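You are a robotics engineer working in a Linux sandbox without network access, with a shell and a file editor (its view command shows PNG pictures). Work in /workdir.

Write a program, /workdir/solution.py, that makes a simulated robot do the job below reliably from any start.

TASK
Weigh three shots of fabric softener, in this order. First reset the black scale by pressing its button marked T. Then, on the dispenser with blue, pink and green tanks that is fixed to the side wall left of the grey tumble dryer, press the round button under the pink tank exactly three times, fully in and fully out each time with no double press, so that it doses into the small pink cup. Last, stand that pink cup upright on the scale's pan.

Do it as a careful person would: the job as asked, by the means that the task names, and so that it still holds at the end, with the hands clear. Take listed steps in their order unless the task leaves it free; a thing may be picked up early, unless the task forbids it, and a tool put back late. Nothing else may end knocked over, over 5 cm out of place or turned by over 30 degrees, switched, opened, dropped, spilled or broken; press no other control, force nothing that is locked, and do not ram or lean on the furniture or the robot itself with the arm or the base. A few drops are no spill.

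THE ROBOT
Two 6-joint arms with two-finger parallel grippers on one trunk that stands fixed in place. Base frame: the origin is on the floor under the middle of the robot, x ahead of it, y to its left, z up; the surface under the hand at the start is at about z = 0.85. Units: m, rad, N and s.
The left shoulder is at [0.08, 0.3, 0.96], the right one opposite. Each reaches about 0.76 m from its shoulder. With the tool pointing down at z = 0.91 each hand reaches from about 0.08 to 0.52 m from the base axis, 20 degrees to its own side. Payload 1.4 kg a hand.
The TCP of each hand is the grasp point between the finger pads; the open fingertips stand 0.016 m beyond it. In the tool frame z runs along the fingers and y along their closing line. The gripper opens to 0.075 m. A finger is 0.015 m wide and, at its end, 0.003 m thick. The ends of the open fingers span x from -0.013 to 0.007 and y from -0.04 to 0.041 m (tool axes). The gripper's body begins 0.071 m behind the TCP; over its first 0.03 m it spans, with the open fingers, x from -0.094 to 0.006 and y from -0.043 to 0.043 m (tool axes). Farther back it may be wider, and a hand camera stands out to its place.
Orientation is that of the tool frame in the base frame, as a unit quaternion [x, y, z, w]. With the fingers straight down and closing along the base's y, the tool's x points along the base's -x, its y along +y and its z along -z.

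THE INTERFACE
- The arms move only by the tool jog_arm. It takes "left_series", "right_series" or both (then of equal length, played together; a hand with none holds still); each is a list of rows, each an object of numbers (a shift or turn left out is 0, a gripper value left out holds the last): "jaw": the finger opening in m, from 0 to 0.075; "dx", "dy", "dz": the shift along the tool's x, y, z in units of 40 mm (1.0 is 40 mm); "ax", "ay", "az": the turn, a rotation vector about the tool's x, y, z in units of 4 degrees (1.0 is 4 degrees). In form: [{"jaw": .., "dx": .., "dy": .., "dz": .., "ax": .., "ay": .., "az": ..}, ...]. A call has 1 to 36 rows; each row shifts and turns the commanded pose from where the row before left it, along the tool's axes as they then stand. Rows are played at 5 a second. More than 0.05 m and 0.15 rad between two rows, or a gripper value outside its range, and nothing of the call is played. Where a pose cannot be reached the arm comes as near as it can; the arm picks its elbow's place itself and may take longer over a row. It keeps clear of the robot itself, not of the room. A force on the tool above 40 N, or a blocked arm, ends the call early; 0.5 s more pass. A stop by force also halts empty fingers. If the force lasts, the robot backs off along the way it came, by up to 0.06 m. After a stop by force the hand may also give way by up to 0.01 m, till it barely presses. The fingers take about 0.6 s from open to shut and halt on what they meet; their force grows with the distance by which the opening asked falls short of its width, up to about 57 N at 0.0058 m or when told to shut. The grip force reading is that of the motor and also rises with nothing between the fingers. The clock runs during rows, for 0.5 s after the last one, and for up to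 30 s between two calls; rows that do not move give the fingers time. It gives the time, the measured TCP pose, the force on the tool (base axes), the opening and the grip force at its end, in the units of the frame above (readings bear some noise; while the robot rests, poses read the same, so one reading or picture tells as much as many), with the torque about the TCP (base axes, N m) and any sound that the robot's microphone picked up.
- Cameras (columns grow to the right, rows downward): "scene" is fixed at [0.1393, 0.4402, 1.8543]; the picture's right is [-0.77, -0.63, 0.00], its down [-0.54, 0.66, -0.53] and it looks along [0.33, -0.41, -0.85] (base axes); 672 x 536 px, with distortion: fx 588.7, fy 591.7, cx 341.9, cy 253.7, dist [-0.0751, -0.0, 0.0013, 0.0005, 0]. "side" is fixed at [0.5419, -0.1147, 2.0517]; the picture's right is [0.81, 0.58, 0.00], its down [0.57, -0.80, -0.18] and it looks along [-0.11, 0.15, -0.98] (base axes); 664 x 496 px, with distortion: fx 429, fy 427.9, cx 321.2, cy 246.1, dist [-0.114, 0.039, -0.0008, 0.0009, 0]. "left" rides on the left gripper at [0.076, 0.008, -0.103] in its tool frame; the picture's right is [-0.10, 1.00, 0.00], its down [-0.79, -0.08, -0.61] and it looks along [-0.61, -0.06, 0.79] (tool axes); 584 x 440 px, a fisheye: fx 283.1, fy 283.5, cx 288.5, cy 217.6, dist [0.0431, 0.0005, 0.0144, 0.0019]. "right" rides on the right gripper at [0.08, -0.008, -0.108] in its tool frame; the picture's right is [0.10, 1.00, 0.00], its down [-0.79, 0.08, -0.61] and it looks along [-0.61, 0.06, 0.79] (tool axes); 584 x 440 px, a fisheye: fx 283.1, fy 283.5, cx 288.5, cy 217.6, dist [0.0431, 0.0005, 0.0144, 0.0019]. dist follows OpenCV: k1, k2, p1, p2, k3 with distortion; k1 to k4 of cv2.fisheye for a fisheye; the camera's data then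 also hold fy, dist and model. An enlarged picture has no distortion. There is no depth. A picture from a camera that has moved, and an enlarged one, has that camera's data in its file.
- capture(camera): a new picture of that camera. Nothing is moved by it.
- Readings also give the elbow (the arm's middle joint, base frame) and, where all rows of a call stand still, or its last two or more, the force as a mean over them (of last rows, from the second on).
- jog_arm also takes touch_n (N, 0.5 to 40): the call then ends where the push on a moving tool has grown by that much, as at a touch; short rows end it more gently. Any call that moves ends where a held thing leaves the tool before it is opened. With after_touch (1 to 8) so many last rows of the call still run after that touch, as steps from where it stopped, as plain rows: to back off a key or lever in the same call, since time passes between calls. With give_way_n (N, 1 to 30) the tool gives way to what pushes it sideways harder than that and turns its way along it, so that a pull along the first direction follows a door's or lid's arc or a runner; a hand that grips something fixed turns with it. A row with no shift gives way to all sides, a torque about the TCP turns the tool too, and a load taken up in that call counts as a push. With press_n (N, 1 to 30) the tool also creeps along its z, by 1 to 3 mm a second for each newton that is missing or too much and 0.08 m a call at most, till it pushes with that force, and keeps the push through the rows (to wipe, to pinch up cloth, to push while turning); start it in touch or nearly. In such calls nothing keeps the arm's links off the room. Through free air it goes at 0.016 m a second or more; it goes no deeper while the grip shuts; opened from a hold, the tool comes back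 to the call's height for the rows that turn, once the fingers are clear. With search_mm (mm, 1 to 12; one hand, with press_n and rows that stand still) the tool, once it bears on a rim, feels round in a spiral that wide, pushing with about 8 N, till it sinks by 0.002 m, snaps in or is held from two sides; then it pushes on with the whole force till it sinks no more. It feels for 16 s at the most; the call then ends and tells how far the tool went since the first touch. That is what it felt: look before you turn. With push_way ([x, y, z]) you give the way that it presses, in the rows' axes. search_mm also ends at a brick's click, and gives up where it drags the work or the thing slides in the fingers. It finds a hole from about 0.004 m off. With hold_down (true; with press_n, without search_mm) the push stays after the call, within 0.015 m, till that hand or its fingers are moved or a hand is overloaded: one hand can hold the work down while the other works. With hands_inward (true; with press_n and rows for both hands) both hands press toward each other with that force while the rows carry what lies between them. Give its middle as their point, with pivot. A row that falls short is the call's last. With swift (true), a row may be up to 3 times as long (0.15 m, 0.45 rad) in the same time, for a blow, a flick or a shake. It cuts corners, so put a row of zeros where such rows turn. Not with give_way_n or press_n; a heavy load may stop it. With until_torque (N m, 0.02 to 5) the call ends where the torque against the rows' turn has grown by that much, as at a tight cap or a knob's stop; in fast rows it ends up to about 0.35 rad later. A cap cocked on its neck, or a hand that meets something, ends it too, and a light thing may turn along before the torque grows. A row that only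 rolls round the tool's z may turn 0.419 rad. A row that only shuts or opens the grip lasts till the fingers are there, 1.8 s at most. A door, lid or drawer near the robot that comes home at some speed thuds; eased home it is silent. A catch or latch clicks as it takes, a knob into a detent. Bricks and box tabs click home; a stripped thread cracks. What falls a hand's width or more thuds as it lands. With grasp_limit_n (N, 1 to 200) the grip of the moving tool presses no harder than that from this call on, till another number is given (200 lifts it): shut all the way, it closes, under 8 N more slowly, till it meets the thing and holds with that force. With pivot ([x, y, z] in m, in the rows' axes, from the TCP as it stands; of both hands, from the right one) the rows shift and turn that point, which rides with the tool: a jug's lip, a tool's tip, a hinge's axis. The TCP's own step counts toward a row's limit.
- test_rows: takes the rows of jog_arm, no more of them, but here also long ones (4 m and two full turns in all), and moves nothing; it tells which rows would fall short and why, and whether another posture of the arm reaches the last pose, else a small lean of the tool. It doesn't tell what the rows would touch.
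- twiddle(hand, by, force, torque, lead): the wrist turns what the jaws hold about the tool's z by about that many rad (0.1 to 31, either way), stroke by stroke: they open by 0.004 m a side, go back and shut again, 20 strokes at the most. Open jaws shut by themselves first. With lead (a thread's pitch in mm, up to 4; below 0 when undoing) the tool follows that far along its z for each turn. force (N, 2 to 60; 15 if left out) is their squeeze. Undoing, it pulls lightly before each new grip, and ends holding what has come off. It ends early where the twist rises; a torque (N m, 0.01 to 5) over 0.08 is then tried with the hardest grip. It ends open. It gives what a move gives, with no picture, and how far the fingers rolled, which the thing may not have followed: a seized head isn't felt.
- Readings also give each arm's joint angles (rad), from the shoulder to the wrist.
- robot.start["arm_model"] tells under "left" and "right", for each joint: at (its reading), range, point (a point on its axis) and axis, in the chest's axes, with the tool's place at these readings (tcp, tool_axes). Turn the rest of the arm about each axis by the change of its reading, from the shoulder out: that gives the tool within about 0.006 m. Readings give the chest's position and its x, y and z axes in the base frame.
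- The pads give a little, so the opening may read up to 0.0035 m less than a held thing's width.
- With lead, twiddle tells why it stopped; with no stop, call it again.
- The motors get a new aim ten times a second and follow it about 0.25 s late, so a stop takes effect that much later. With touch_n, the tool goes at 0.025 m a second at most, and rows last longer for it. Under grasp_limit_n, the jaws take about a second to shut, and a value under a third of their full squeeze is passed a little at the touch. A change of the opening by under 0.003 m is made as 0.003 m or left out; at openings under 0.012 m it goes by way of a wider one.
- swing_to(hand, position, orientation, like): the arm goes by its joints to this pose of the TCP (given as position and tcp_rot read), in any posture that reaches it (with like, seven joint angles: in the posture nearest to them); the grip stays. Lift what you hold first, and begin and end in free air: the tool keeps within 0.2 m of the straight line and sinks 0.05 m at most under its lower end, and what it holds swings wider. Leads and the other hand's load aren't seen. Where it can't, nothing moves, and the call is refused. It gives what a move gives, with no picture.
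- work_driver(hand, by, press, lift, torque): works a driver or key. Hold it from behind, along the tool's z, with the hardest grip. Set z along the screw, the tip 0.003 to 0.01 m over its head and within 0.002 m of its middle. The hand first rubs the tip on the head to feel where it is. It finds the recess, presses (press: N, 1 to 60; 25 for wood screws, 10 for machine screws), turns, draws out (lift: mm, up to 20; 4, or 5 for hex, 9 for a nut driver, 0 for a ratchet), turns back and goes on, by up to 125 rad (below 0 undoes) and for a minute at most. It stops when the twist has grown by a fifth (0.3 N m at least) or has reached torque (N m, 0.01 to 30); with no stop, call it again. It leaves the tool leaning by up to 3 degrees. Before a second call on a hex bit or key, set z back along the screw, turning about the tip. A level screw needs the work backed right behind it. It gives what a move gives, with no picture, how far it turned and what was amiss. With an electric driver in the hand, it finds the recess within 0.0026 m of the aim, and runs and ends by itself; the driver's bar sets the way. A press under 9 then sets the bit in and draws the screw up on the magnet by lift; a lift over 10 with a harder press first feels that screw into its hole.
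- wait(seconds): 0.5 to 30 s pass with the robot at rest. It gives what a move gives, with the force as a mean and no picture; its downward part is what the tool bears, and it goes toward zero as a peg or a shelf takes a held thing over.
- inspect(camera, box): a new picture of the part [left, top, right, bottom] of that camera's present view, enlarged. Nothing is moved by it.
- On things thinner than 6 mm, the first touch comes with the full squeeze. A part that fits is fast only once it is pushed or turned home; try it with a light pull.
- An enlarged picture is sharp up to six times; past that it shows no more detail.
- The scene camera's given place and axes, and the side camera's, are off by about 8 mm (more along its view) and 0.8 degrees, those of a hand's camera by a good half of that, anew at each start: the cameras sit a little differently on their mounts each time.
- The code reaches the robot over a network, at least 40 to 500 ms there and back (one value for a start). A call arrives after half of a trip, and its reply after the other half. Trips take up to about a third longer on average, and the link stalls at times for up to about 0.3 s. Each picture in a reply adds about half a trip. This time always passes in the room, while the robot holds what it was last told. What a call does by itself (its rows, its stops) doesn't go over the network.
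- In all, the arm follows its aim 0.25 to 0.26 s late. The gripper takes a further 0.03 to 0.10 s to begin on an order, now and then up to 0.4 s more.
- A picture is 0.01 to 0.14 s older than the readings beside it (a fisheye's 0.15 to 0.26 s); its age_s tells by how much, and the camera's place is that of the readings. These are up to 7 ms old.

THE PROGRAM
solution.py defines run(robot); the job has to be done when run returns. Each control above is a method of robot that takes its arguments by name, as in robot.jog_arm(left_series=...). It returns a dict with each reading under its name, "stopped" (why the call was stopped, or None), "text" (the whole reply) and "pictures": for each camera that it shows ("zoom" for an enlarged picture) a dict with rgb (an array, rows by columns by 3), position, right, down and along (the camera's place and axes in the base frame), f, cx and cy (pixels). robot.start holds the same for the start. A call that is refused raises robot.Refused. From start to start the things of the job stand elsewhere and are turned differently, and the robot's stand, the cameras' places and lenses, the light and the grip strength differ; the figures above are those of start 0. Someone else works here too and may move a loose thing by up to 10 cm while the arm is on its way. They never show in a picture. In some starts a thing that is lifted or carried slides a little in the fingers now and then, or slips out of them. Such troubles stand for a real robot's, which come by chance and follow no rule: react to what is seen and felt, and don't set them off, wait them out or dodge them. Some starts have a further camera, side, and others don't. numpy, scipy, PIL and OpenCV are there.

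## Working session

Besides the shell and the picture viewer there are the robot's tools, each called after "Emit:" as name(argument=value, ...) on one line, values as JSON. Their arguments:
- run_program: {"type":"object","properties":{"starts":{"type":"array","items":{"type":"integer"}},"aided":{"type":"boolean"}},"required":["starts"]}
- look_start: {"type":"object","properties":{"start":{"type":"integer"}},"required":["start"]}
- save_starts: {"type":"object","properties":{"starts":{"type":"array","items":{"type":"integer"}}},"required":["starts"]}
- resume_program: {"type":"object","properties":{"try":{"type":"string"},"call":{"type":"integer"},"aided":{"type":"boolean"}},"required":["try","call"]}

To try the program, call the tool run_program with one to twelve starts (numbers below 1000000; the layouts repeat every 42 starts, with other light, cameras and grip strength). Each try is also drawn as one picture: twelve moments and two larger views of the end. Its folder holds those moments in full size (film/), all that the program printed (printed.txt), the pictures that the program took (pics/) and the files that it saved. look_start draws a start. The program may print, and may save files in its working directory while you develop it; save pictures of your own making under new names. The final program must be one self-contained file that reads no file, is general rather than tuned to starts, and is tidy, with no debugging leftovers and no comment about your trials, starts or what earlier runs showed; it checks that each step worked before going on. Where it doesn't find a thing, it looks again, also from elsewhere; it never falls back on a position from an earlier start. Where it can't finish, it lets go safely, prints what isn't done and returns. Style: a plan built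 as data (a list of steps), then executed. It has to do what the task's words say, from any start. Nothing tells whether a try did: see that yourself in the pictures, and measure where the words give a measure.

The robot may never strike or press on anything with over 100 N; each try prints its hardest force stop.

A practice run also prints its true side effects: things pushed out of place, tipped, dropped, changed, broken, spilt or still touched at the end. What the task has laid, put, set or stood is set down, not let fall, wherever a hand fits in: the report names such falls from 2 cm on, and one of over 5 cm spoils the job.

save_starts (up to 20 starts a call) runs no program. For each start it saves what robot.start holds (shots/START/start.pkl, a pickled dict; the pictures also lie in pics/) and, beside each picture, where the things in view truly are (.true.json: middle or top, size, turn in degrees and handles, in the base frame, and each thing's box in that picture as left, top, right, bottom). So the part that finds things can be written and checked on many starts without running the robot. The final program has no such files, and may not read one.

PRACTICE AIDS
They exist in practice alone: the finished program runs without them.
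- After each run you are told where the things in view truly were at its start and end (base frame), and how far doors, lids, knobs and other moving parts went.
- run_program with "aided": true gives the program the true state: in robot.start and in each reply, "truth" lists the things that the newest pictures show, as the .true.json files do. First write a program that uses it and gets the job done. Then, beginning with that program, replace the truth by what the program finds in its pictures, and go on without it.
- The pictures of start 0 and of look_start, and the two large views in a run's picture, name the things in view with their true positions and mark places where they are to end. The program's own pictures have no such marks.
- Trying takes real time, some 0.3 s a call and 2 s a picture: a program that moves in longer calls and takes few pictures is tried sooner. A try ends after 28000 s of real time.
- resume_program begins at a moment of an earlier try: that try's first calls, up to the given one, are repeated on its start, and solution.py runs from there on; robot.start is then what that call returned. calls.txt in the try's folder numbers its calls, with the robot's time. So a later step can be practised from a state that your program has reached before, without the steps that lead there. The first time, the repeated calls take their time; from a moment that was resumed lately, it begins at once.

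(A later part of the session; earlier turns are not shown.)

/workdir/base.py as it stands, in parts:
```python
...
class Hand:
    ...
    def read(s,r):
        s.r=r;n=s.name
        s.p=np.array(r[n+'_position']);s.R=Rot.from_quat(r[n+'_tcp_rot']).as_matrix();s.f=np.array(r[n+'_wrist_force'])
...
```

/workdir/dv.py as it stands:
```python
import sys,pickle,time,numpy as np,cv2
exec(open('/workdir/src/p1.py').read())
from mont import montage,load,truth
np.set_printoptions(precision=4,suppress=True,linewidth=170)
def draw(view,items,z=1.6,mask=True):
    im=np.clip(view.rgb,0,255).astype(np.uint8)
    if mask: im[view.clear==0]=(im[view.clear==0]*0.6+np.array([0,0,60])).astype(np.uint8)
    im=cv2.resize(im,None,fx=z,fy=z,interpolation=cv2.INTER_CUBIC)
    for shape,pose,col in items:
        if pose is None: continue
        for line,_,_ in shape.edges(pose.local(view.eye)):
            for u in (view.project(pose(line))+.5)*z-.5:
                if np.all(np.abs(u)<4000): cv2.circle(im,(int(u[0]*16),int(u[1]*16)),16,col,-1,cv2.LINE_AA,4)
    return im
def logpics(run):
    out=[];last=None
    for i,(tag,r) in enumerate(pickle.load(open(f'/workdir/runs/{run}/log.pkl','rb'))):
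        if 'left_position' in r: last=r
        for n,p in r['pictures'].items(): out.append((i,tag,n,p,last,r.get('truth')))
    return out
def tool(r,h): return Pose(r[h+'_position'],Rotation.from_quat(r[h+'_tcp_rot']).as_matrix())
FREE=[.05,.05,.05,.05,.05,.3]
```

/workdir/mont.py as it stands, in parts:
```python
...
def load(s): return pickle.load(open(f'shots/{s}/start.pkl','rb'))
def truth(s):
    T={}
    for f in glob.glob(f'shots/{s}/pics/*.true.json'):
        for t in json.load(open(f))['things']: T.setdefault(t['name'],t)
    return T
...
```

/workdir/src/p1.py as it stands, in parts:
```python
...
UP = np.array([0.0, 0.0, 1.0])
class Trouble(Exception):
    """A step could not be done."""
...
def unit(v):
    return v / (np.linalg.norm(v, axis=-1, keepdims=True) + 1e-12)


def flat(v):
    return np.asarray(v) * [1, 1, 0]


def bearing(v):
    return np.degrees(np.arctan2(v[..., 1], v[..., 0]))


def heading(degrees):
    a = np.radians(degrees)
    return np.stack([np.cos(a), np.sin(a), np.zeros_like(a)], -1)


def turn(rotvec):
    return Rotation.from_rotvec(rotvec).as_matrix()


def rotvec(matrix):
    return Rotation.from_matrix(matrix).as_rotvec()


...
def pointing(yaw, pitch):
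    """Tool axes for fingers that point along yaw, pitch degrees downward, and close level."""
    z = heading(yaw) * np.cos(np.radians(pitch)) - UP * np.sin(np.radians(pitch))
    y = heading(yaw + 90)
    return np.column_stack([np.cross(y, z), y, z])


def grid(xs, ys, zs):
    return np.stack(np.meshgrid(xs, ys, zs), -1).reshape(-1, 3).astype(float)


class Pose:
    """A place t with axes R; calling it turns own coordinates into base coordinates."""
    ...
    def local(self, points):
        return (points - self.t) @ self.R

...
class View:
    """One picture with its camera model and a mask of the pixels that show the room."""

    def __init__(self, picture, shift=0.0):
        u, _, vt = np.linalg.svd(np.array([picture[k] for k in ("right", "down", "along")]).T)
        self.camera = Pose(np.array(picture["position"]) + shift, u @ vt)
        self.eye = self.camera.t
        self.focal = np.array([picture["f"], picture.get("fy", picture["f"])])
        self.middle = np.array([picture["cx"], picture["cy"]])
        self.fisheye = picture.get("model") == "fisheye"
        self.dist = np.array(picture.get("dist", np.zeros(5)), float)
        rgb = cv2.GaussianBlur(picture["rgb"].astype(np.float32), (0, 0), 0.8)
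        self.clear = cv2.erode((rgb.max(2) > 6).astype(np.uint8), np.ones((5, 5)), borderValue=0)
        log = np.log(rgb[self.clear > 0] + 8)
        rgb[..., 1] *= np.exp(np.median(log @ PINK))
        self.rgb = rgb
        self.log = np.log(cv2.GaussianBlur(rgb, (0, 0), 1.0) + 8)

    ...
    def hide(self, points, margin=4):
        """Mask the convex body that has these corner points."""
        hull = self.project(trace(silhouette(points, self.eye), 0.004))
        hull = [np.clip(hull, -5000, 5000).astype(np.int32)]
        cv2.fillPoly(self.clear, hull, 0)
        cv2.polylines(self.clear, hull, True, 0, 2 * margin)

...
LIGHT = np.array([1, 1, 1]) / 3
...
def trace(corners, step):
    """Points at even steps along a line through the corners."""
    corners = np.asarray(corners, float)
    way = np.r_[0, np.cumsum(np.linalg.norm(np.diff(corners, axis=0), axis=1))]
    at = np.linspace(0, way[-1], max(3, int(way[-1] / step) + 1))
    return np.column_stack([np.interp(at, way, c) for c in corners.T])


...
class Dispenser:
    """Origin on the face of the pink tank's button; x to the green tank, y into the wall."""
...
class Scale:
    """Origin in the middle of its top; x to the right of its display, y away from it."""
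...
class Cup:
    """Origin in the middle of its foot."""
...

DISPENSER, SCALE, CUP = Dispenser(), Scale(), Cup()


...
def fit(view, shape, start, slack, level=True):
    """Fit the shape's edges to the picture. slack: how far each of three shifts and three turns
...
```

View /workdir/my/b.png

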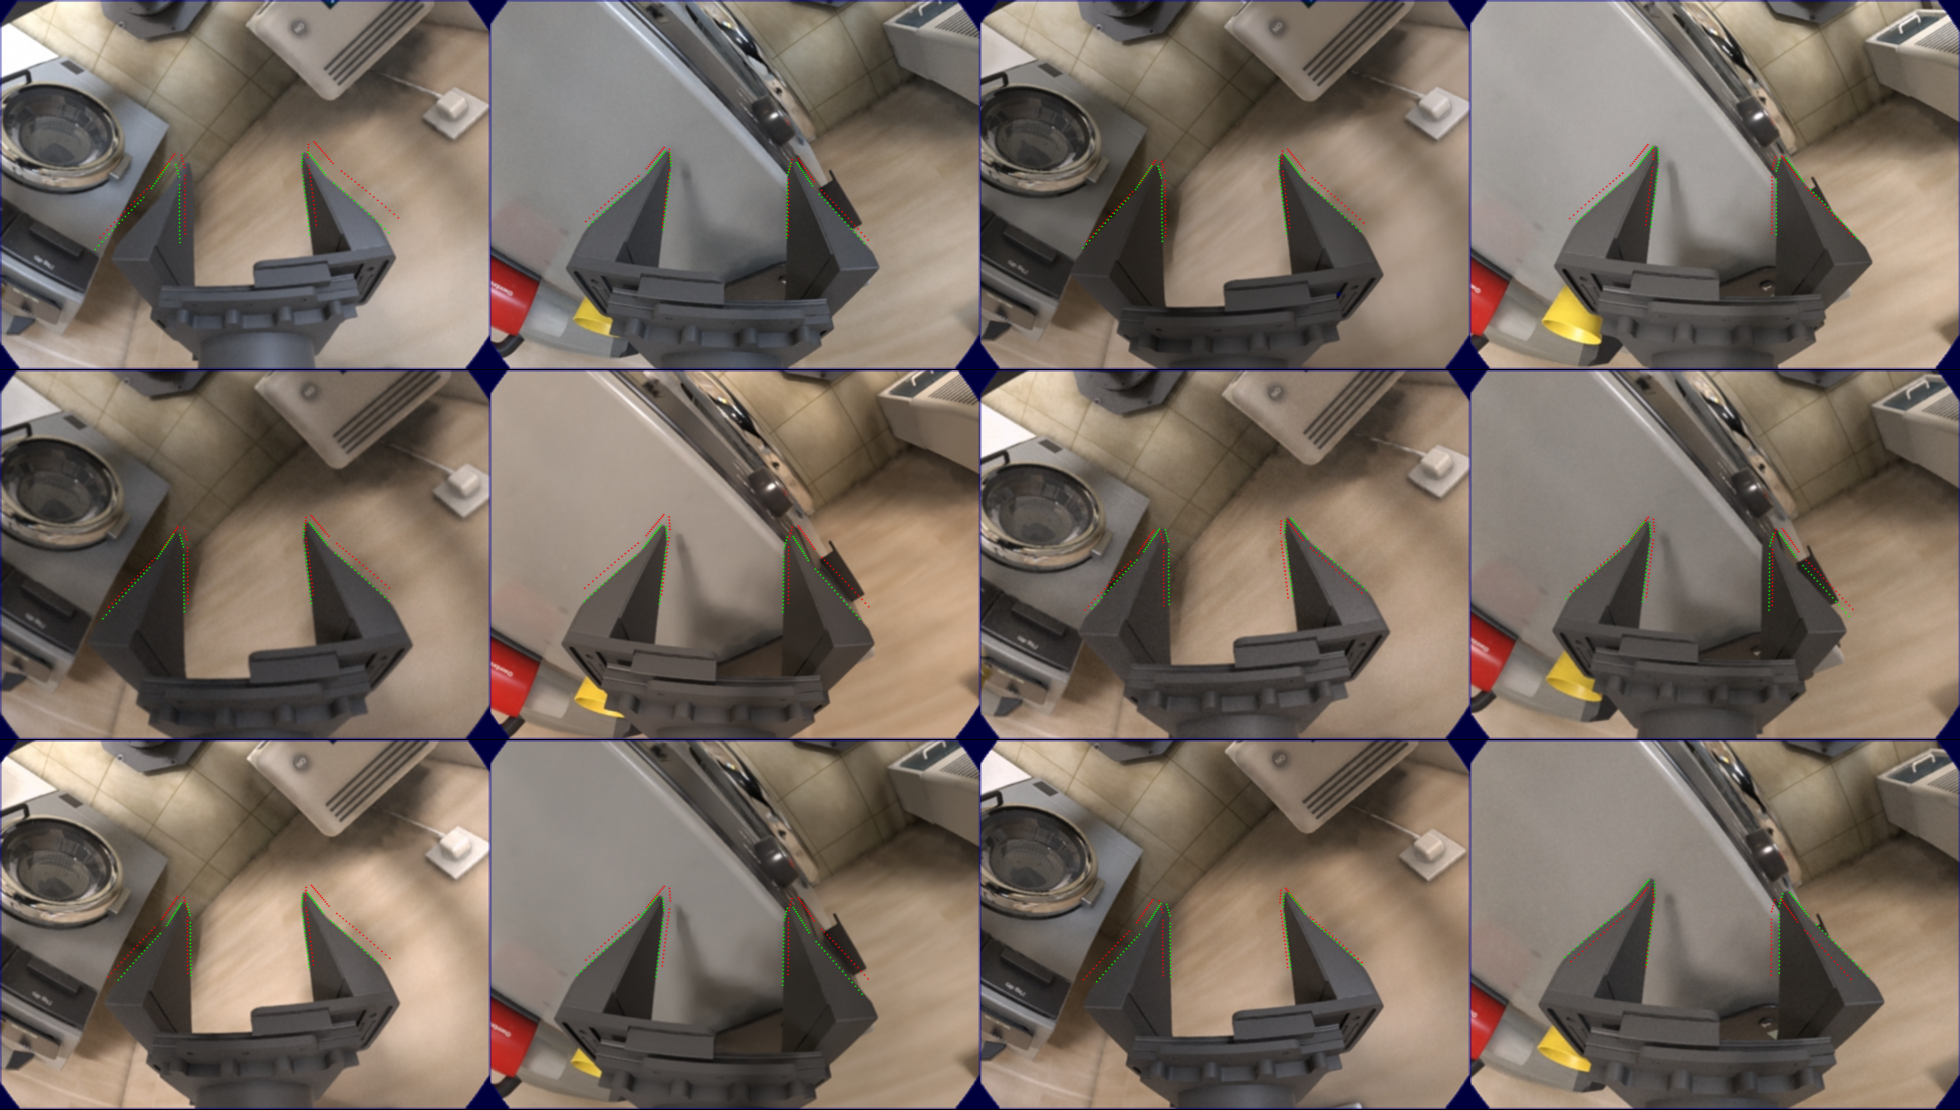

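```bash
cd /workdir; python3 - <<'EOF'
import pickle
seen=set()
for run in ('003_start0','004_start0','005_start0','006_start1'):
    for tag,r in pickle.load(open(f'runs/{run}/log.pkl','rb')):
        if r['stopped'] or 'short' in r['text']:
            print(run,tag,repr(r['stopped']),[l[:300] for l in r['text'].split('\n') if not l.startswith(('clock','left_','right_','chest'))])
from mont import load
S=load(0);print(S['arm_model']['left'])
EOF
python3 - <<'EOF'
import re
s=open('/workdir/src/p1.py').read()
s=s.replace('''DISPENSER, SCALE, CUP = Dispenser(), Scale(), Cup()
''','''class Fingers:
    """The gripper at one opening, in the tool frame."""
    TIP = np.array([0.005, 0.0, 0.016])
    # One finger's corners: tip, knee and shoulder on its outer side, then three on its inner side.
    CORNERS = np.array([[0.0084, 0.0019, 0.0140], [0.0085, 0.0067, -0.0138], [0.0080, 0.0236, -0.0540],
                        [0.0054, 0.0005, 0.0165], [-0.0052, 0.0002, 0.0154], [-0.0325, 0.0005, -0.0192]])
    ROOT = grid([0.009, -0.085], [0.0, 0.026], -0.066)
    BODY = grid([0.011, -0.094], [-0.052, 0.052], [-0.061, -0.14])

    def __init__(self, gap):
        self.pair = [(np.vstack([self.CORNERS, self.ROOT]) + [0, gap / 2, 0]) * [1, side, 1]
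                     for side in (1, -1)]

    def solids(self):
        return [self.BODY] + [f[part] for f in self.pair for part in ([0, 1, 3, 4, 5], np.r_[1, 2, 5:10])]

    def edges(self, eye):
        return [(trace([f[a] + 0.1 * (f[b] - f[a]), f[b] + 0.1 * (f[a] - f[b])], 0.002),
                 f[[0, 1, 3, 4] if a in (0, 3) else [1, 2, 5]].mean(0), -LIGHT)
                for f in self.pair for a, b in ((0, 1), (1, 2), (3, 4), (4, 5))]


DISPENSER, SCALE, CUP = Dispenser(), Scale(), Cup()
''')
s=s.replace('''    def __init__(self, picture, shift=0.0):''','''    def __init__(self, picture, eye=None):''').replace('''Pose(np.array(picture["position"]) + shift, u @ vt)''','''Pose(picture["position"] if eye is None else eye, u @ vt)''')
open('/workdir/src/p1.py','w').write(s)
EOF
cat > src/p2.py <<'EOF'


# ---------------------------------------------------------------- arms

OPEN = 0.075
GRIP_FORCE = 12


class Arm:
    """One arm with its gripper and camera. tool is the pose read, aim the pose commanded."""

    def __init__(self, robot, side):
        self.robot, self.side = robot, side
        self.model = {key: np.array(value, float) for key, value in robot.start["arm_model"][side].items()}
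        self.chest = Pose(robot.start["chest position"], np.transpose(robot.start["chest axes"]))
        self.base = flat(self.chest(self.model["point"][0]))
        self._read(robot.start)
        self.aim = self.tool
        self.mount = self.tool.local(np.array(robot.start["pictures"][side]["position"]))
        self.held = None  # the held cup's pose in the tool frame

    def _read(self, reply):
        self.tool = Pose(reply[self.side + "_position"],
                         Rotation.from_quat(reply[self.side + "_tcp_rot"]).as_matrix())
        self.gap = reply[self.side + "_finger_gap"]

    def azimuth(self, point):
        return float(bearing(point - self.base))

    def around(self, azimuth, radius, height, pitch, twist=0):
        """A tool pose given in cylinder coordinates about the arm's first joint."""
        return Pose(self.base + radius * heading(azimuth) + height * UP, pointing(azimuth + twist, pitch))

    def _tool_at(self, angles):
        tcp, axes = self.model["tcp"], self.model["tool_axes"].T
        spins = turn(unit(self.model["axis"]) * (angles - self.model["at"])[:, None])
        for spin, point in zip(spins[::-1], self.model["point"][::-1]):
            tcp, axes = point + spin @ (tcp - point), spin @ axes
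        return Pose(self.chest(tcp), self.chest.R @ axes)

    def reaches(self, *poses):
        """Whether the arm gets to all these poses with something to spare at each joint."""
        low, high = self.model["range"].T
        free = high - low > 0.5
        angles = self.model["at"].copy()
        for pose in poses:
            def error(x):
                angles[free] = x
                at = self._tool_at(angles)
                return np.r_[at.t - pose.t, 0.2 * rotvec(at.R @ pose.R.T)]

            bounds = low[free] + 0.07, high[free] - 0.07
            found = least_squares(error, np.clip(angles[free], *bounds), bounds=bounds, max_nfev=40)
            if np.linalg.norm(found.fun) > 0.001:
                return False
        return True

    def _play(self, rows, **options):
        """Play rows; gives whether a click was heard."""
        reply = self.robot.jog_arm(**{self.side + "_series": rows}, **options)
        self._read(reply)
        cut_short = reply["stopped"] or "short by" in reply["text"]
        if cut_short:
            self.aim = self.tool
        if self.held is not None and not 0.04 < self.gap < 0.07:
            self.held = None
            raise Trouble("the cup left the " + self.side + " hand")
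        if cut_short:
            raise Trouble(f"the {self.side} arm stopped: {reply['stopped'] or 'out of reach'}")
        return "click" in reply["text"]

    def command(self, aim, pace=0.03, rest=0):
        """Lead the aim along a straight line, pace metres a row, then rest for so many rows."""
        shift, spin = aim.t - self.aim.t, rotvec(self.aim.R.T @ aim.R)
        count = int(max(1, np.ceil(np.linalg.norm(shift) / pace), np.ceil(np.linalg.norm(spin) / 0.11)))
        rows = []
        for k in range(count):
            axes = self.aim.R @ turn(spin * k / count)
            values = np.r_[shift @ axes / 0.04, np.degrees(spin) / 4] / count
            rows.append(dict(zip(("dx", "dy", "dz", "ax", "ay", "az"), values.tolist())))
        rows += [{}] * rest
        self.aim = aim
        return any([self._play(rows[k:k + 36]) for k in range(0, len(rows), 36)])

    def go(self, pose, pace=0.03):
        self.command(pose, pace, rest=1)

    def settle(self, pose, pace=0.02, within=0.002):
        """Go to a pose, and make up for the joints' sag and friction by the readings."""
        for _ in range(4):
            self.go(Pose(self.aim.t + pose.t - self.tool.t, pose.R), pace)
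            if np.linalg.norm(pose.t - self.tool.t) < within:
                break
        if np.linalg.norm(pose.t - self.tool.t) > 0.012:
            raise Trouble(f"the {self.side} hand does not get where it should")

    def jaws(self, gap):
        if abs(gap - self.gap) > 0.003:
            self._play([{"jaw": gap}], grasp_limit_n=GRIP_FORCE)

    def _picture(self):
        picture = self.robot.capture(camera=self.side)["pictures"][self.side]
        return View(picture, self.tool(self.mount))

    def look(self):
        """A picture from the hand, less the gripper and what it holds."""
        view = self._picture()
        for solid in Fingers(self.gap).solids():
            view.hide(self.tool(solid))
        return view

    def calibrate(self):
        """Tell where the camera sits from how it sees the open fingers; gives whether that worked."""
        self.jaws(OPEN)
        view, slack = self._picture(), [0.01] * 3 + [0.0005] * 3
        starts = [Pose(self.tool(shift), self.tool.R) for shift in grid([-0.007, 0, 0.007], [-0.005, 0, 0.005], 0)]
        pose, agree = max((fit(view, Fingers(self.gap), start, slack, level=False) for start in starts),
                          key=lambda found: found[1])
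        if agree > 0.75:
            self.mount = pose.local(view.eye)
        return agree > 0.75
EOF
cat > k1.py <<'EOF'
from dv import *
exec(open('src/p2.py').read())
class Rb: pass
for s in (0,15,19,21,31):
    rb=Rb();rb.start=load(s);T=truth(s)
    L=Arm(rb,'left');R=Arm(rb,'right')
    b=np.array(T['softener dispenser button']['handles'][0]);t=np.array(T['powder scale tare button']['handles'][0]);pan=np.array(T['powder scale pan']['top']);c=np.array(T['softener cup']['centre'])
    V=heading(45.);U=heading(-45.)
    print('start',s,L.base,R.base,R.azimuth(R.tool.t),bearing(R.tool.R[:,1]),L.azimuth(L.tool.t),bearing(L.tool.R[:,1]))
    t0=time.time()
    for p in (35,30,25,20):
        print(' press',p,[y for y in (45,35,25,15,5) if L.reaches(*[Pose(b+V*k+UP*u-pointing(y,p)@Fingers.TIP,pointing(y,p)) for k,u in ((-0.10,0.02),(-0.03,0),(0.03,0))])])
    for p in (10,5,0):
        print(' grip',p,[y for y in (45,35,25,15) if L.reaches(*[Pose(c+heading(y*1.)*k+UP*u,pointing(y,p+q)) for k,u,q in ((-0.10,0.08,15),(-0.12,0.02,0),(0.01,0,0))])])
    for p in (10,5,0):
        ok=[]
        for v in (0.15,0.17,0.19,0.21,0.23,0.25,0.27,0.29):
            st=pan-U*0.115-V*v;st[2]=0.885;a=L.azimuth(st)
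            if L.reaches(Pose(st+0.012*heading(a),pointing(a,p)),Pose(st+UP*0.06-0.1*heading(a),pointing(a,p))): ok.append(v)
        print(' stage',p,ok)
    a=R.azimuth(t);print(' T',[p for p in (75,70,65,60,55,50,45,40) if R.reaches(Pose(t+UP*0.1,pointing(a,p)),Pose(t+0.01*heading(a),pointing(a,p)))])
    a=R.azimuth(pan)
    for k in (-0.03,0,0.05,0.1):
        print(' pan',k,[p for p in (55,50,45,40,35,30) if R.reaches(Pose(pan+UP*0.07+(k+0.01)*heading(a),pointing(a,p)))])
    st=pan-U*0.115-V*0.19;st[2]=0.888;a=R.azimuth(st)
    print(' Rgrip',a,[p for p in (55,50,45,40,35,30) if R.reaches(Pose(st-0.08*pointing(a,p)[:,2]+UP*.07,pointing(a,p+15)),Pose(st-0.07*pointing(a,p)[:,2],pointing(a,p)),Pose(st,pointing(a,p)))],time.time()-t0)
for r in (0.16,0.2,0.25,0.3,0.35):
    print(r,{z:[p for p in range(0,91,10) if L.reaches(L.around(-15,r,z,p))] for z in (0.9,1.0,1.1,1.2)})
EOF
python3 k1.py
```

```text
003_start0 Rtouch "stopped in row 4 (right hand): the force on the tool changed by as much as was asked; the commanded pose now lies on the row's line, as far along as the tool got" ["right joints allow a turn about the tool's z of: [2.094, -2.094]", "stopped in row 4 (right hand): the force on the tool changed by as much as was asked; the commanded pose now lies on the row's line, as far along as the tool got"]
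006_start1 Lview None ['left hand out of reach, approached as far as the arm can: row 9 (row 9: joint 4 at its end (1 is at the shoulder); short by 0.022 m and 0.07 rad)', "left joints allow a turn about the tool's z of: [0.175, -1.396]"]
{'at': [-0.00506, 0.1384, 0.0, 2.06577, 0.93602, 1.56521, -0.00489], 'range': [[-2.58309, 3.01942], [-1.53589, 2.05949], [0.0, 0.0], [0.03491, 3.05433], [-1.53589, 1.53589], [0.03491, 3.10669], [-2.05949, 2.05949]], 'point': [[0.06, 0.3, -0.0409], [0.08, 0.3001, 0.0], [0.08, 0.3001, 0.0], [0.1164, 0.3003, 0.2615], [0.3494, 0.3014, 0.1648], [0.389, 0.3017, 0.0909], [0.3496, 0.3013, 0.0555]], 'axis': [[0.0, 0.0, -1.0], [-0.005, 1.0, 0.0], [0.0, 0.0, 0.0], [-0.005, 1.0, 0.0], [-0.005, 1.0, 0.0], [1.0, 0.005, 0.0014], [-0.0014, 0.0055, 1.0]], 'slides': [False, False, False, False, False, False, False], 'tcp': [0.3057, 0.3005, -0.0755], 'tool_axes': [[-1.0, -0.0002, -0.0014], [-0.0002, 1.0, -0.0055], [0.0014, -0.0055, -1.0]]}
start 0 [0.06   0.2999 0.    ] [ 0.06   -0.3001  0.    ] 0.0514632611720814 90.11218061789025 0.13997312425562017 89.99965622257271
 press 35 [15, 5]
 press 30 [35, 25, 15, 5]
 press 25 [35, 25, 15, 5]
 press 20 [45, 35, 25, 15, 5]
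 grip 10 [45, 35, 25, 15]
 grip 5 [45, 35, 25, 15]
 grip 0 [45, 35, 25, 15]
 stage 10 [0.15, 0.17, 0.19, 0.21, 0.23, 0.25, 0.27, 0.29]
 stage 5 [0.15, 0.17, 0.19, 0.21, 0.23, 0.25, 0.27, 0.29]
 stage 0 [0.15, 0.17, 0.19, 0.21, 0.23, 0.25, 0.27, 0.29]
 T [70, 65, 60, 55, 50, 45, 40]
 pan -0.03 [55, 50, 45, 40, 35, 30]
 pan 0 [50, 45, 40, 35, 30]
 pan 0.05 [40, 35, 30]
 pan 0.1 []
 Rgrip -1.947563065273873 [55, 50, 45, 40, 35, 30] 1.389686107635498
start 15 [0.0601 0.2999 0.    ] [ 0.0601 -0.3001  0.    ] -0.033812790121932244 90.23055628066754 -0.1870737117905528 89.42704640651613
 press 35 []
 press 30 []
 press 25 [35, 25, 15, 5]
 press 20 [45, 35, 25, 15, 5]
 grip 10 [45, 35, 25, 15]
 grip 5 [45, 35, 25, 15]
 grip 0 [45, 35, 25, 15]
 stage 10 [0.15, 0.17, 0.19, 0.21, 0.23, 0.25, 0.27, 0.29]
 stage 5 [0.15, 0.17, 0.19, 0.21, 0.23, 0.25, 0.27, 0.29]
 stage 0 [0.15, 0.17, 0.19, 0.21, 0.23, 0.25, 0.27, 0.29]
 T [60, 55, 50, 45, 40]
 pan -0.03 [45, 40, 35, 30]
 pan 0 [40, 35, 30]
 pan 0.05 []
 pan 0.1 []
 Rgrip 12.603673434230727 [55, 50, 45, 40, 35, 30] 1.4844095706939697
start 19 [0.0601 0.3    0.    ] [ 0.0601 -0.3     0.    ] 0.08470688611638937 90.45733251683082 -0.23809329058480996 89.65587983593716
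 press 35 []
 press 30 [15, 5]
 press 25 [35, 25, 15, 5]
 press 20 [45, 35, 25, 15, 5]
 grip 10 [45, 35, 25, 15]
 grip 5 [45, 35, 25, 15]
 grip 0 [45, 35, 25, 15]
 stage 10 [0.15, 0.17, 0.19, 0.21, 0.23, 0.25, 0.27, 0.29]
 stage 5 [0.15, 0.17, 0.19, 0.21, 0.23, 0.25, 0.27, 0.29]
 stage 0 [0.15, 0.17, 0.19, 0.21, 0.23, 0.25, 0.27, 0.29]
 T [65, 60, 55, 50, 45, 40]
 pan -0.03 [50, 45, 40, 35, 30]
 pan 0 [40, 35, 30]
 pan 0.05 [30]
 pan 0.1 []
 Rgrip 3.021026752584718 [55, 50, 45, 40, 35, 30] 1.4561259746551514
start 21 [0.0602 0.3    0.    ] [ 0.0602 -0.3     0.    ] 0.42579313874654645 90.57204322092153 -0.37174355578240464 89.65530551033595
 press 35 [25, 15, 5]
 press 30 [25, 15, 5]
 press 25 [35, 25, 15, 5]
 press 20 [35, 25, 15, 5]
 grip 10 [45, 35, 25, 15]
 grip 5 [45, 35, 25, 15]
 grip 0 [45, 35, 25, 15]
 stage 10 [0.15, 0.17, 0.19, 0.21, 0.23]
 stage 5 [0.15, 0.17, 0.19, 0.21, 0.23, 0.25]
 stage 0 [0.15, 0.17, 0.19, 0.21, 0.23, 0.25, 0.27]
 T [75, 70, 65, 60, 55, 50, 45, 40]
 pan -0.03 [55, 50, 45, 40, 35, 30]
 pan 0 [55, 50, 45, 40, 35, 30]
 pan 0.05 [50, 45, 40, 35, 30]
 pan 0.1 [35, 30]
 Rgrip -8.085906689370633 [55, 50, 45, 40, 35, 30] 1.3955507278442383
start 31 [0.06 0.3  0.  ] [ 0.06 -0.3   0.  ] -48.921996400971445 89.76737692399955 -13.19584690148088 89.65691216966646
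 press 35 [15, 5]
 press 30 [25, 15, 5]
 press 25 [25, 15, 5]
 press 20 [25, 15, 5]
 grip 10 [45, 35, 25, 15]
 grip 5 [35, 25, 15]
 grip 0 [35, 25, 15]
 stage 10 [0.15, 0.17, 0.19]
 stage 5 [0.15, 0.17, 0.19, 0.21]
 stage 0 [0.15, 0.17, 0.19, 0.21]
 T [75, 70, 65, 60, 55, 50, 45, 40]
 pan -0.03 [55, 50, 45, 40, 35, 30]
 pan 0 [55, 50, 45, 40, 35, 30]
 pan 0.05 [55, 50, 45, 40, 35, 30]
 pan 0.1 [45, 40, 35, 30]
 Rgrip -15.198145184651041 [55, 50, 45, 40, 35, 30] 1.3109519481658936
0.16 {0.9: [40, 50, 60, 70, 80, 90], 1.0: [30, 40, 50, 60, 70, 80, 90], 1.1: [10, 20, 30, 40, 50, 60], 1.2: [0, 10, 20, 30, 40]}
0.2 {0.9: [40, 50, 60, 70, 80, 90], 1.0: [20, 30, 40, 50, 60, 70, 80, 90], 1.1: [0, 10, 20, 30, 40, 50, 60], 1.2: [0, 10, 20, 30, 40]}
0.25 {0.9: [30, 40, 50, 60, 70, 80, 90], 1.0: [10, 20, 30, 40, 50, 60, 70, 80, 90], 1.1: [0, 10, 20, 30, 40, 50, 60, 70], 1.2: [0, 10, 20, 30, 40]}
0.3 {0.9: [30, 40, 50, 60, 70, 80, 90], 1.0: [10, 20, 30, 40, 50, 60, 70, 80, 90], 1.1: [0, 10, 20, 30, 40, 50, 60, 70], 1.2: [0, 10, 20, 30, 40, 50]}
0.35 {0.9: [10, 20, 30, 40, 50, 60, 70, 80, 90], 1.0: [0, 10, 20, 30, 40, 50, 60, 70, 80], 1.1: [0, 10, 20, 30, 40, 50, 60], 1.2: [0, 10, 20, 30, 40]}
```

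```bash
cd /workdir; grep -v '^    ' runs/005_start0/printed.txt | sed -e 's/gap/g/; s/stop None \[\]//' | cut -c1-190 | awk 'NR>40' | head -80; grep -A1 '^D' runs/005_start0/printed.txt | grep -o "'centre': [^]]*\]" | tr '\n' ' '; grep -c click runs/005_start0/printed.txt; grep -B1 click runs/005_start0/printed.txt | cut -c1-150
```

```text
Bout t 42.9 p [0.5385 0.2816 1.168 ] cmd-p [-3.7132 -0.8132  4.    ] rot [-0.0274 -0.3838 -1.0982] f [ 5.2 -1.7  1.8] g 0.0 
Lback t 44.1 p [0.4736 0.2163 1.1658] cmd-p [-2.4528  0.8472  6.2   ] rot [ 0.5474 -0.4711 -0.8831] f [ 0.9  1.1 -3.1] g 0.075 
Lcupview t 45.6 p [0.4855 0.2654 1.1076] cmd-p [-1.1025  1.6     2.4   ] rot [ 0.3301 -0.1874 -0.1252] f [ 4.9 -4.   3.3] g 0.075 
Lpre t 47.3 p [0.5127 0.278  1.038 ] cmd-p [-2.3218  4.     -3.    ] rot [-0.3481  0.1332  0.4345] f [ 3.4 -2.4  3. ] g 0.075 
Lpre+ t 48.2 p [0.5107 0.2839 1.0312] cmd-p [-2.6436  2.1     0.8   ] rot [ 0.1997 -0.2537  0.0418] f [ 1.3 -1.3  1.1] g 0.075 
Lpre+ t 49.0 p [0.5104 0.2825 1.0315] cmd-p [-2.6653  1.6     4.3   ] rot [ 0.0247 -0.3284  0.0055] f [ 1.2  0.4 -1.4] g 0.075 
Lin t 50.9 p [0.5684 0.3139 1.0353] cmd-p [ 2.6  3.1 -0.3] rot [ 0.1825 -0.1396  0.2396] f [-6.8  0.  -1.1] g 0.075 
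Lin+ t 51.7 p [0.5718 0.3173 1.0354] cmd-p [ 1.8  2.8 -0.7] rot [ 0.1825 -0.1396  0.2396] f [-3.7  0.3 -0.3] g 0.075 
Lclose t 54.0 p [0.5722 0.3174 1.0355] cmd-p [ 1.4  2.7 -0.8] rot [-0.3134 -0.0951  0.039 ] f [-2.  -0.3  0.8] g 0.058 
[] 14.6
Llift t 56.0 p [0.5741 0.3181 1.042 ] cmd-p [-0.5  2.  12.7] rot [-0.2016 -1.2312 -0.7596] f [-1.4 -1.  -2.6] g 0.0578 
Lout t 58.5 p [0.4745 0.2596 1.0534] cmd-p [-4.823  0.5    1.3  ] rot [-0.3809 -0.232  -0.0875] f [ 4.6 -1.2 -0.5] g 0.0578 
{'name': 'softener cup', 'centre': [0.473, 0.261, 1.048], 'size': [0.06, 0.057, 0.06], 'yaw': -135.0, 'tilt': 0, 'foot_top_z': [1.018, 1.079]}
Lmid t 61.7 p [0.477  0.0555 1.0133] cmd-p [ 3.  -5.5  6.7] rot [ 0.5252 -1.1929  0.1992] f [-4.3  3.3 -0.6] g 0.0578 
Lover t 66.0 p [ 0.4545 -0.2919  0.9267] cmd-p [-3.561  -3.4553 -1.7   ] rot [ 0.4182 -0.157   0.3547] f [-6.6 11.3 -0.1] g 0.057 
Lover+ t 66.8 p [ 0.4504 -0.2948  0.9259] cmd-p [-3.0219 -4.0107 -2.6   ] rot [ 0.1762 -0.1204  0.2232] f [-0.9  2.4  0.5] g 0.057 
{'name': 'softener cup', 'centre': [0.451, -0.294, 0.913], 'size': [0.06, 0.057, 0.06], 'yaw': 137.0, 'tilt': 2, 'foot_top_z': [0.882, 0.945]}
D0 t 68.7 p [ 0.45   -0.2946  0.9203] cmd-p [-2.6219 -4.2107 -1.    ] rot [ 0.0688 -0.5934  0.1922] f [-3.   3.8  1.1] g 0.057 
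D1 t 69.5 p [ 0.45   -0.2944  0.9138] cmd-p [-2.6219 -4.4107  1.5   ] rot [ 0.1383 -1.1377  0.2153] f [-3.5  5.3  0.8] g 0.057 
D2 t 70.4 p [ 0.4499 -0.295   0.9136] cmd-p [-2.5219 -3.8107 -2.3   ] rot [ 0.1393 -0.7772  0.2041] f [ 1.9 -0.7  0.4] g 0.057 
D3 t 71.3 p [ 0.4505 -0.2959  0.9135] cmd-p [-3.1219 -2.9107 -6.2   ] rot [ 0.1762 -0.1204  0.2232] f [0.8 0.8 2.2] g 0.057 
D4 t 72.1 p [ 0.4503 -0.296   0.908 ] cmd-p [-2.9219 -2.8107 -4.7   ] rot [-0.0018 -0.4095  0.1804] f [-0.3  1.   1.6] g 0.057 
D5 t 73.0 p [ 0.4503 -0.2962  0.9057] cmd-p [-2.9219 -2.6107 -6.4   ] rot [ 0.1047 -0.2973  0.2226] f [0.  0.6 0.5] g 0.057 
D6 t 73.8 p [ 0.4489 -0.2975  0.9001] cmd-p [-1.5219 -1.3107 -4.8   ] rot [-0.0435 -0.487   0.2154] f [0.2 1.8 1.2] g 0.057 
D7 t 74.7 p [ 0.4492 -0.2978  0.8985] cmd-p [-1.8219 -1.0107 -7.2   ] rot [-0.0075 -0.1909  0.2458] f [-0.2  1.   1.6] g 0.057 
D8 t 75.6 p [ 0.449  -0.2979  0.8933] cmd-p [-1.6219 -0.9107 -6.    ] rot [-0.0075 -0.1909  0.2458] f [-0.2  2.   1.4] g 0.057 
D9 t 76.5 p [ 0.4502 -0.2985  0.8924] cmd-p [-2.8219 -0.3107 -9.1   ] rot [-0.0353  0.4305  0.1876] f [-0.9  0.7  3.4] g 0.057 
D10 t 77.3 p [ 0.4504 -0.2992  0.8925] cmd-p [ -3.0219   0.3893 -13.2   ] rot [-0.0045  0.892   0.2121] f [-1.5  3.1  2. ] g 0.057 
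D11 t 78.2 p [ 0.4508 -0.3002  0.8923] cmd-p [ -3.4219   1.3893 -17.    ] rot [-0.0324  1.5134  0.1539] f [-1.4  3.   3.6] g 0.057 
D12 t 79.1 p [ 0.4506 -0.3008  0.892 ] cmd-p [ -3.2219   1.9893 -20.7   ] rot [0.0046 2.1698 0.173 ] f [-0.9  3.2  2.8] g 0.057 
D13 t 79.9 p [ 0.4518 -0.3015  0.8918] cmd-p [ -4.4219   2.6893 -24.5   ] rot [-0.0002  2.7503  0.2272] f [-1.7  4.1  3.8] g 0.057 
Lopen t 81.9 p [ 0.4524 -0.3016  0.8939] cmd-p [ -5.0219   2.7893 -26.6   ] rot [0.113  3.0043 0.1928] f [ 1.1 -0.9  0.2] g 0.075 
Lout t 84.0 p [ 0.3982 -0.2175  0.8955] cmd-p [-0.6889 -0.5105  8.4   ] rot [ 0.2805 -1.1452  0.2279] f [ 4.4 -5.1 -3. ] g 0.075 
Lpark t 87.4 p [0.4022 0.1503 1.0039] cmd-p [-2.2 -0.3 -3.9] rot [0.0475 0.4489 0.2344] f [ 1.6 -2.8 -0.3] g 0.075 
Rview t 89.7 p [ 0.3933 -0.3014  0.9991] cmd-p [-1.5828 -0.2881  2.323 ] rot [ 0.0642  0.1659 -0.0894] f [-1.  -0.2 -1.1] g 0.075 
Rpre t 91.7 p [ 0.4006 -0.3007  0.9306] cmd-p [-1.2224 -1.0271  2.3951] rot [ 0.0703 -0.4576  0.1329] f [ 4.3 -1.3  1.5] g 0.075 
Rpre+ t 92.5 p [ 0.4007 -0.3011  0.9347] cmd-p [-2.5448 -1.6542  0.6903] rot [0.0231 0.3108 0.0275] f [ 3.1 -1.1  0.8] g 0.075 
Rpre+ t 93.4 p [ 0.3993 -0.3019  0.9325] cmd-p [-2.4672 -1.4813  1.1854] rot [-0.1297 -0.0975 -0.027 ] f [1.7 0.6 1.3] g 0.075 
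Rin t 95.3 p [ 0.4483 -0.3031  0.8833] cmd-p [4.7 1.1 4.7] rot [-0.1307 -0.5616 -0.0263] f [-3.3  0.4  1.9] g 0.075 
Rin+ t 96.2 p [ 0.4565 -0.3024  0.8893] cmd-p [1.2 1.5 3.4] rot [0.023  0.1584 0.0279] f [-6.2 -0.4 -0.9] g 0.075 
Rin+ t 97.0 p [ 0.457  -0.3018  0.8894] cmd-p [-2.8  1.3  2. ] rot [0.0714 0.1585 0.1317] f [ 1.3 -0.8  0.1] g 0.075 
Rclose t 99.3 p [ 0.4561 -0.3019  0.8886] cmd-p [-1.9  1.4  2.8] rot [0.0227 0.0546 0.028 ] f [ 1.6  0.3 -0.3] g 0.057 
[] 13.1
Rlift t 101.5 p [ 0.4526 -0.3016  0.9524] cmd-p [1.6 1.1 9. ] rot [ 0.0697 -0.8179  0.1336] f [-1.2 -0.2 -3.2] g 0.057 
Rover t 104.8 p [ 0.656  -0.2626  0.9389] cmd-p [ 0.   2.6 -0.9] rot [-0.4375  0.0541 -0.3479] f [-12.3  -1.1  -1.8] g 0.057 
Rover+ t 105.7 p [ 0.6558 -0.2596  0.9391] cmd-p [ 0.2  2.2 -2. ] rot [-0.2369  0.0543 -0.1887] f [-3.1 -0.9  1.1] g 0.057 
{'name': 'softener cup', 'centre': [0.652, -0.26, 0.93], 'size': [0.06, 0.057, 0.06], 'yaw': 141.0, 'tilt': 0, 'foot_top_z': [0.899, 0.96]}
D0 t 107.0 p [ 0.6566 -0.2592  0.9389] cmd-p [-0.6  1.8 -5.8] rot [-0.2422  0.3102 -0.182 ] f [-2.1 -0.8  1.6] g 0.057 
D1 t 107.9 p [ 0.6557 -0.2593  0.9341] cmd-p [ 0.3  1.9 -5. ] rot [-0.2389  0.2065 -0.1837] f [ 0.  -0.6  1.5] g 0.057 
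D2 t 109.0 p [ 0.6549 -0.2594  0.9293] cmd-p [ 1.1  2.  -4.2] rot [-0.1885  0.0527 -0.085 ] f [-6.8 -1.9  0.3] g 0.057 
D3 t 109.8 p [ 0.6549 -0.2595  0.9267] cmd-p [ 1.1  2.1 -5.6] rot [-0.2389  0.2065 -0.1837] f [0.  0.  2.2] g 0.057 
D4 t 110.7 p [ 0.6532 -0.2594  0.9216] cmd-p [ 2.8  2.  -4.5] rot [-0.2369  0.0543 -0.1887] f [0.7 0.  2.1] g 0.057 
D5 t 111.5 p [ 0.6544 -0.2595  0.919 ] cmd-p [ 1.6  2.1 -5.9] rot [-0.2369  0.0543 -0.1887] f [-1.1 -0.4  1.5] g 0.057 
D6 t 112.4 p [ 0.6547 -0.2594  0.9146] cmd-p [ 1.3  2.  -5.5] rot [-0.2389  0.2065 -0.1837] f [ 1.3 -0.5  2.7] g 0.057 
D7 t 113.3 p [ 0.6551 -0.2596  0.91  ] cmd-p [ 0.9  2.2 -4.9] rot [-0.2355  0.1028 -0.1854] f [0.4 0.6 2.8] g 0.057 
D8 t 114.2 p [ 0.6566 -0.2594  0.9078] cmd-p [-0.6  2.  -6.7] rot [-0.2442  0.4626 -0.177 ] f [2.5 0.7 1.8] g 0.057 
D9 t 115.1 p [ 0.6586 -0.2591  0.9079] cmd-p [ -2.6   1.7 -10.8] rot [-0.2583  1.0781 -0.1619] f [ 4.7 -0.4  2.4] g 0.057 
D10 t 116.0 p [ 0.6603 -0.2585  0.9072] cmd-p [ -4.3   1.1 -14.1] rot [-0.1652  1.5937 -0.1968] f [-1.  -1.3  3. ] g 0.057 
D11 t 116.9 p [ 0.6628 -0.2583  0.9071] cmd-p [ -6.8   0.9 -18. ] rot [-0.1866  2.6179 -0.17  ] f [1.8 0.1 3.9] g 0.057 
Ropen t 118.2 p [ 0.6615 -0.2584  0.9043] cmd-p [ -5.5   1.  -15.2] rot [-0.1812  2.3618 -0.1767] f [ 0.4 -0.8  1.7] g 0.075 
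Rout t 120.4 p [ 0.5888 -0.2644  0.9656] cmd-p [-3.7325  0.8703  2.9788] rot [-0.2422  0.3102 -0.182 ] f [ 4.2  0.1 -0.9] g 0.075 
Rout t 121.9 p [ 0.5062 -0.2645  1.0152] cmd-p [-1.1325  0.9703  3.3788] rot [-0.0533 -0.0959  0.0878] f [ 1.7 -0.8 -0.1] g 0.075 
'centre': [0.451, -0.294, 0.908] 'centre': [0.451, -0.294, 0.902] 'centre': [0.451, -0.295, 0.901] 'centre': [0.452, -0.295, 0.902] 'centre': [0.451, -0.295, 0.896] 'centre': [0.452, -0.296, 0.894] 'centre': [0.45, -0.296, 0.888] 'centre': [0.45, -0.297, 0.887] 'centre': [0.451, -0.297, 0.881] 'centre': [0.451, -0.298, 0.881] 'centre': [0.452, -0.299, 0.881] 'centre': [0.452, -0.3, 0.881] 'centre': [0.453, -0.3, 0.881] 'centre': [0.453, -0.301, 0.881] 'centre': [0.653, -0.26, 0.93] 'centre': [0.652, -0.26, 0.925] 'centre': [0.651, -0.26, 0.92] 'centre': [0.651, -0.26, 0.917] 'centre': [0.65, -0.26, 0.912] 'centre': [0.651, -0.26, 0.909] 'centre': [0.651, -0.26, 0.905] 'centre': [0.651, -0.26, 0.9] 'centre': [0.653, -0.26, 0.898] 'centre': [0.655, -0.259, 0.898] 'centre': [0.657, -0.259, 0.898] 'centre': [0.659, -0.259, 0.898] 4
T11 t 13.6 p [ 0.5422 -0.2274  0.8789] cmd-p [-1.8247  0.8259 -9.5436] rot [-0.0324  0.838  -0.1844] f [0.3 0.2 3.1] gap 0.0 stop None []
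    now 0.0017 ['heard: click']
--
B4 t 28.6 p [0.5482 0.2961 1.1696] cmd-p [4.2645 2.3645 2.4   ] rot [-0.0059 -0.3445 -0.4798] f [-5.  -0.3 -2.9] gap 0.0 stop None []
    now 0.0031 ['heard: click']
--
B4 t 34.8 p [0.5482 0.2962 1.1696] cmd-p [4.2645 2.2645 2.4   ] rot [ 0.1727 -0.2694 -0.4444] f [-5.1  0.8 -2.4] gap 0.0 stop None []
    now 0.0031 ['heard: click']
--
B4 t 41.0 p [0.5498 0.2963 1.1688] cmd-p [2.6645 2.1645 3.2   ] rot [ 0.0206 -0.272  -0.4512] f [-6.8  0.3 -3.6] gap 0.0 stop None []
    now 0.0041 ['heard: click']
```

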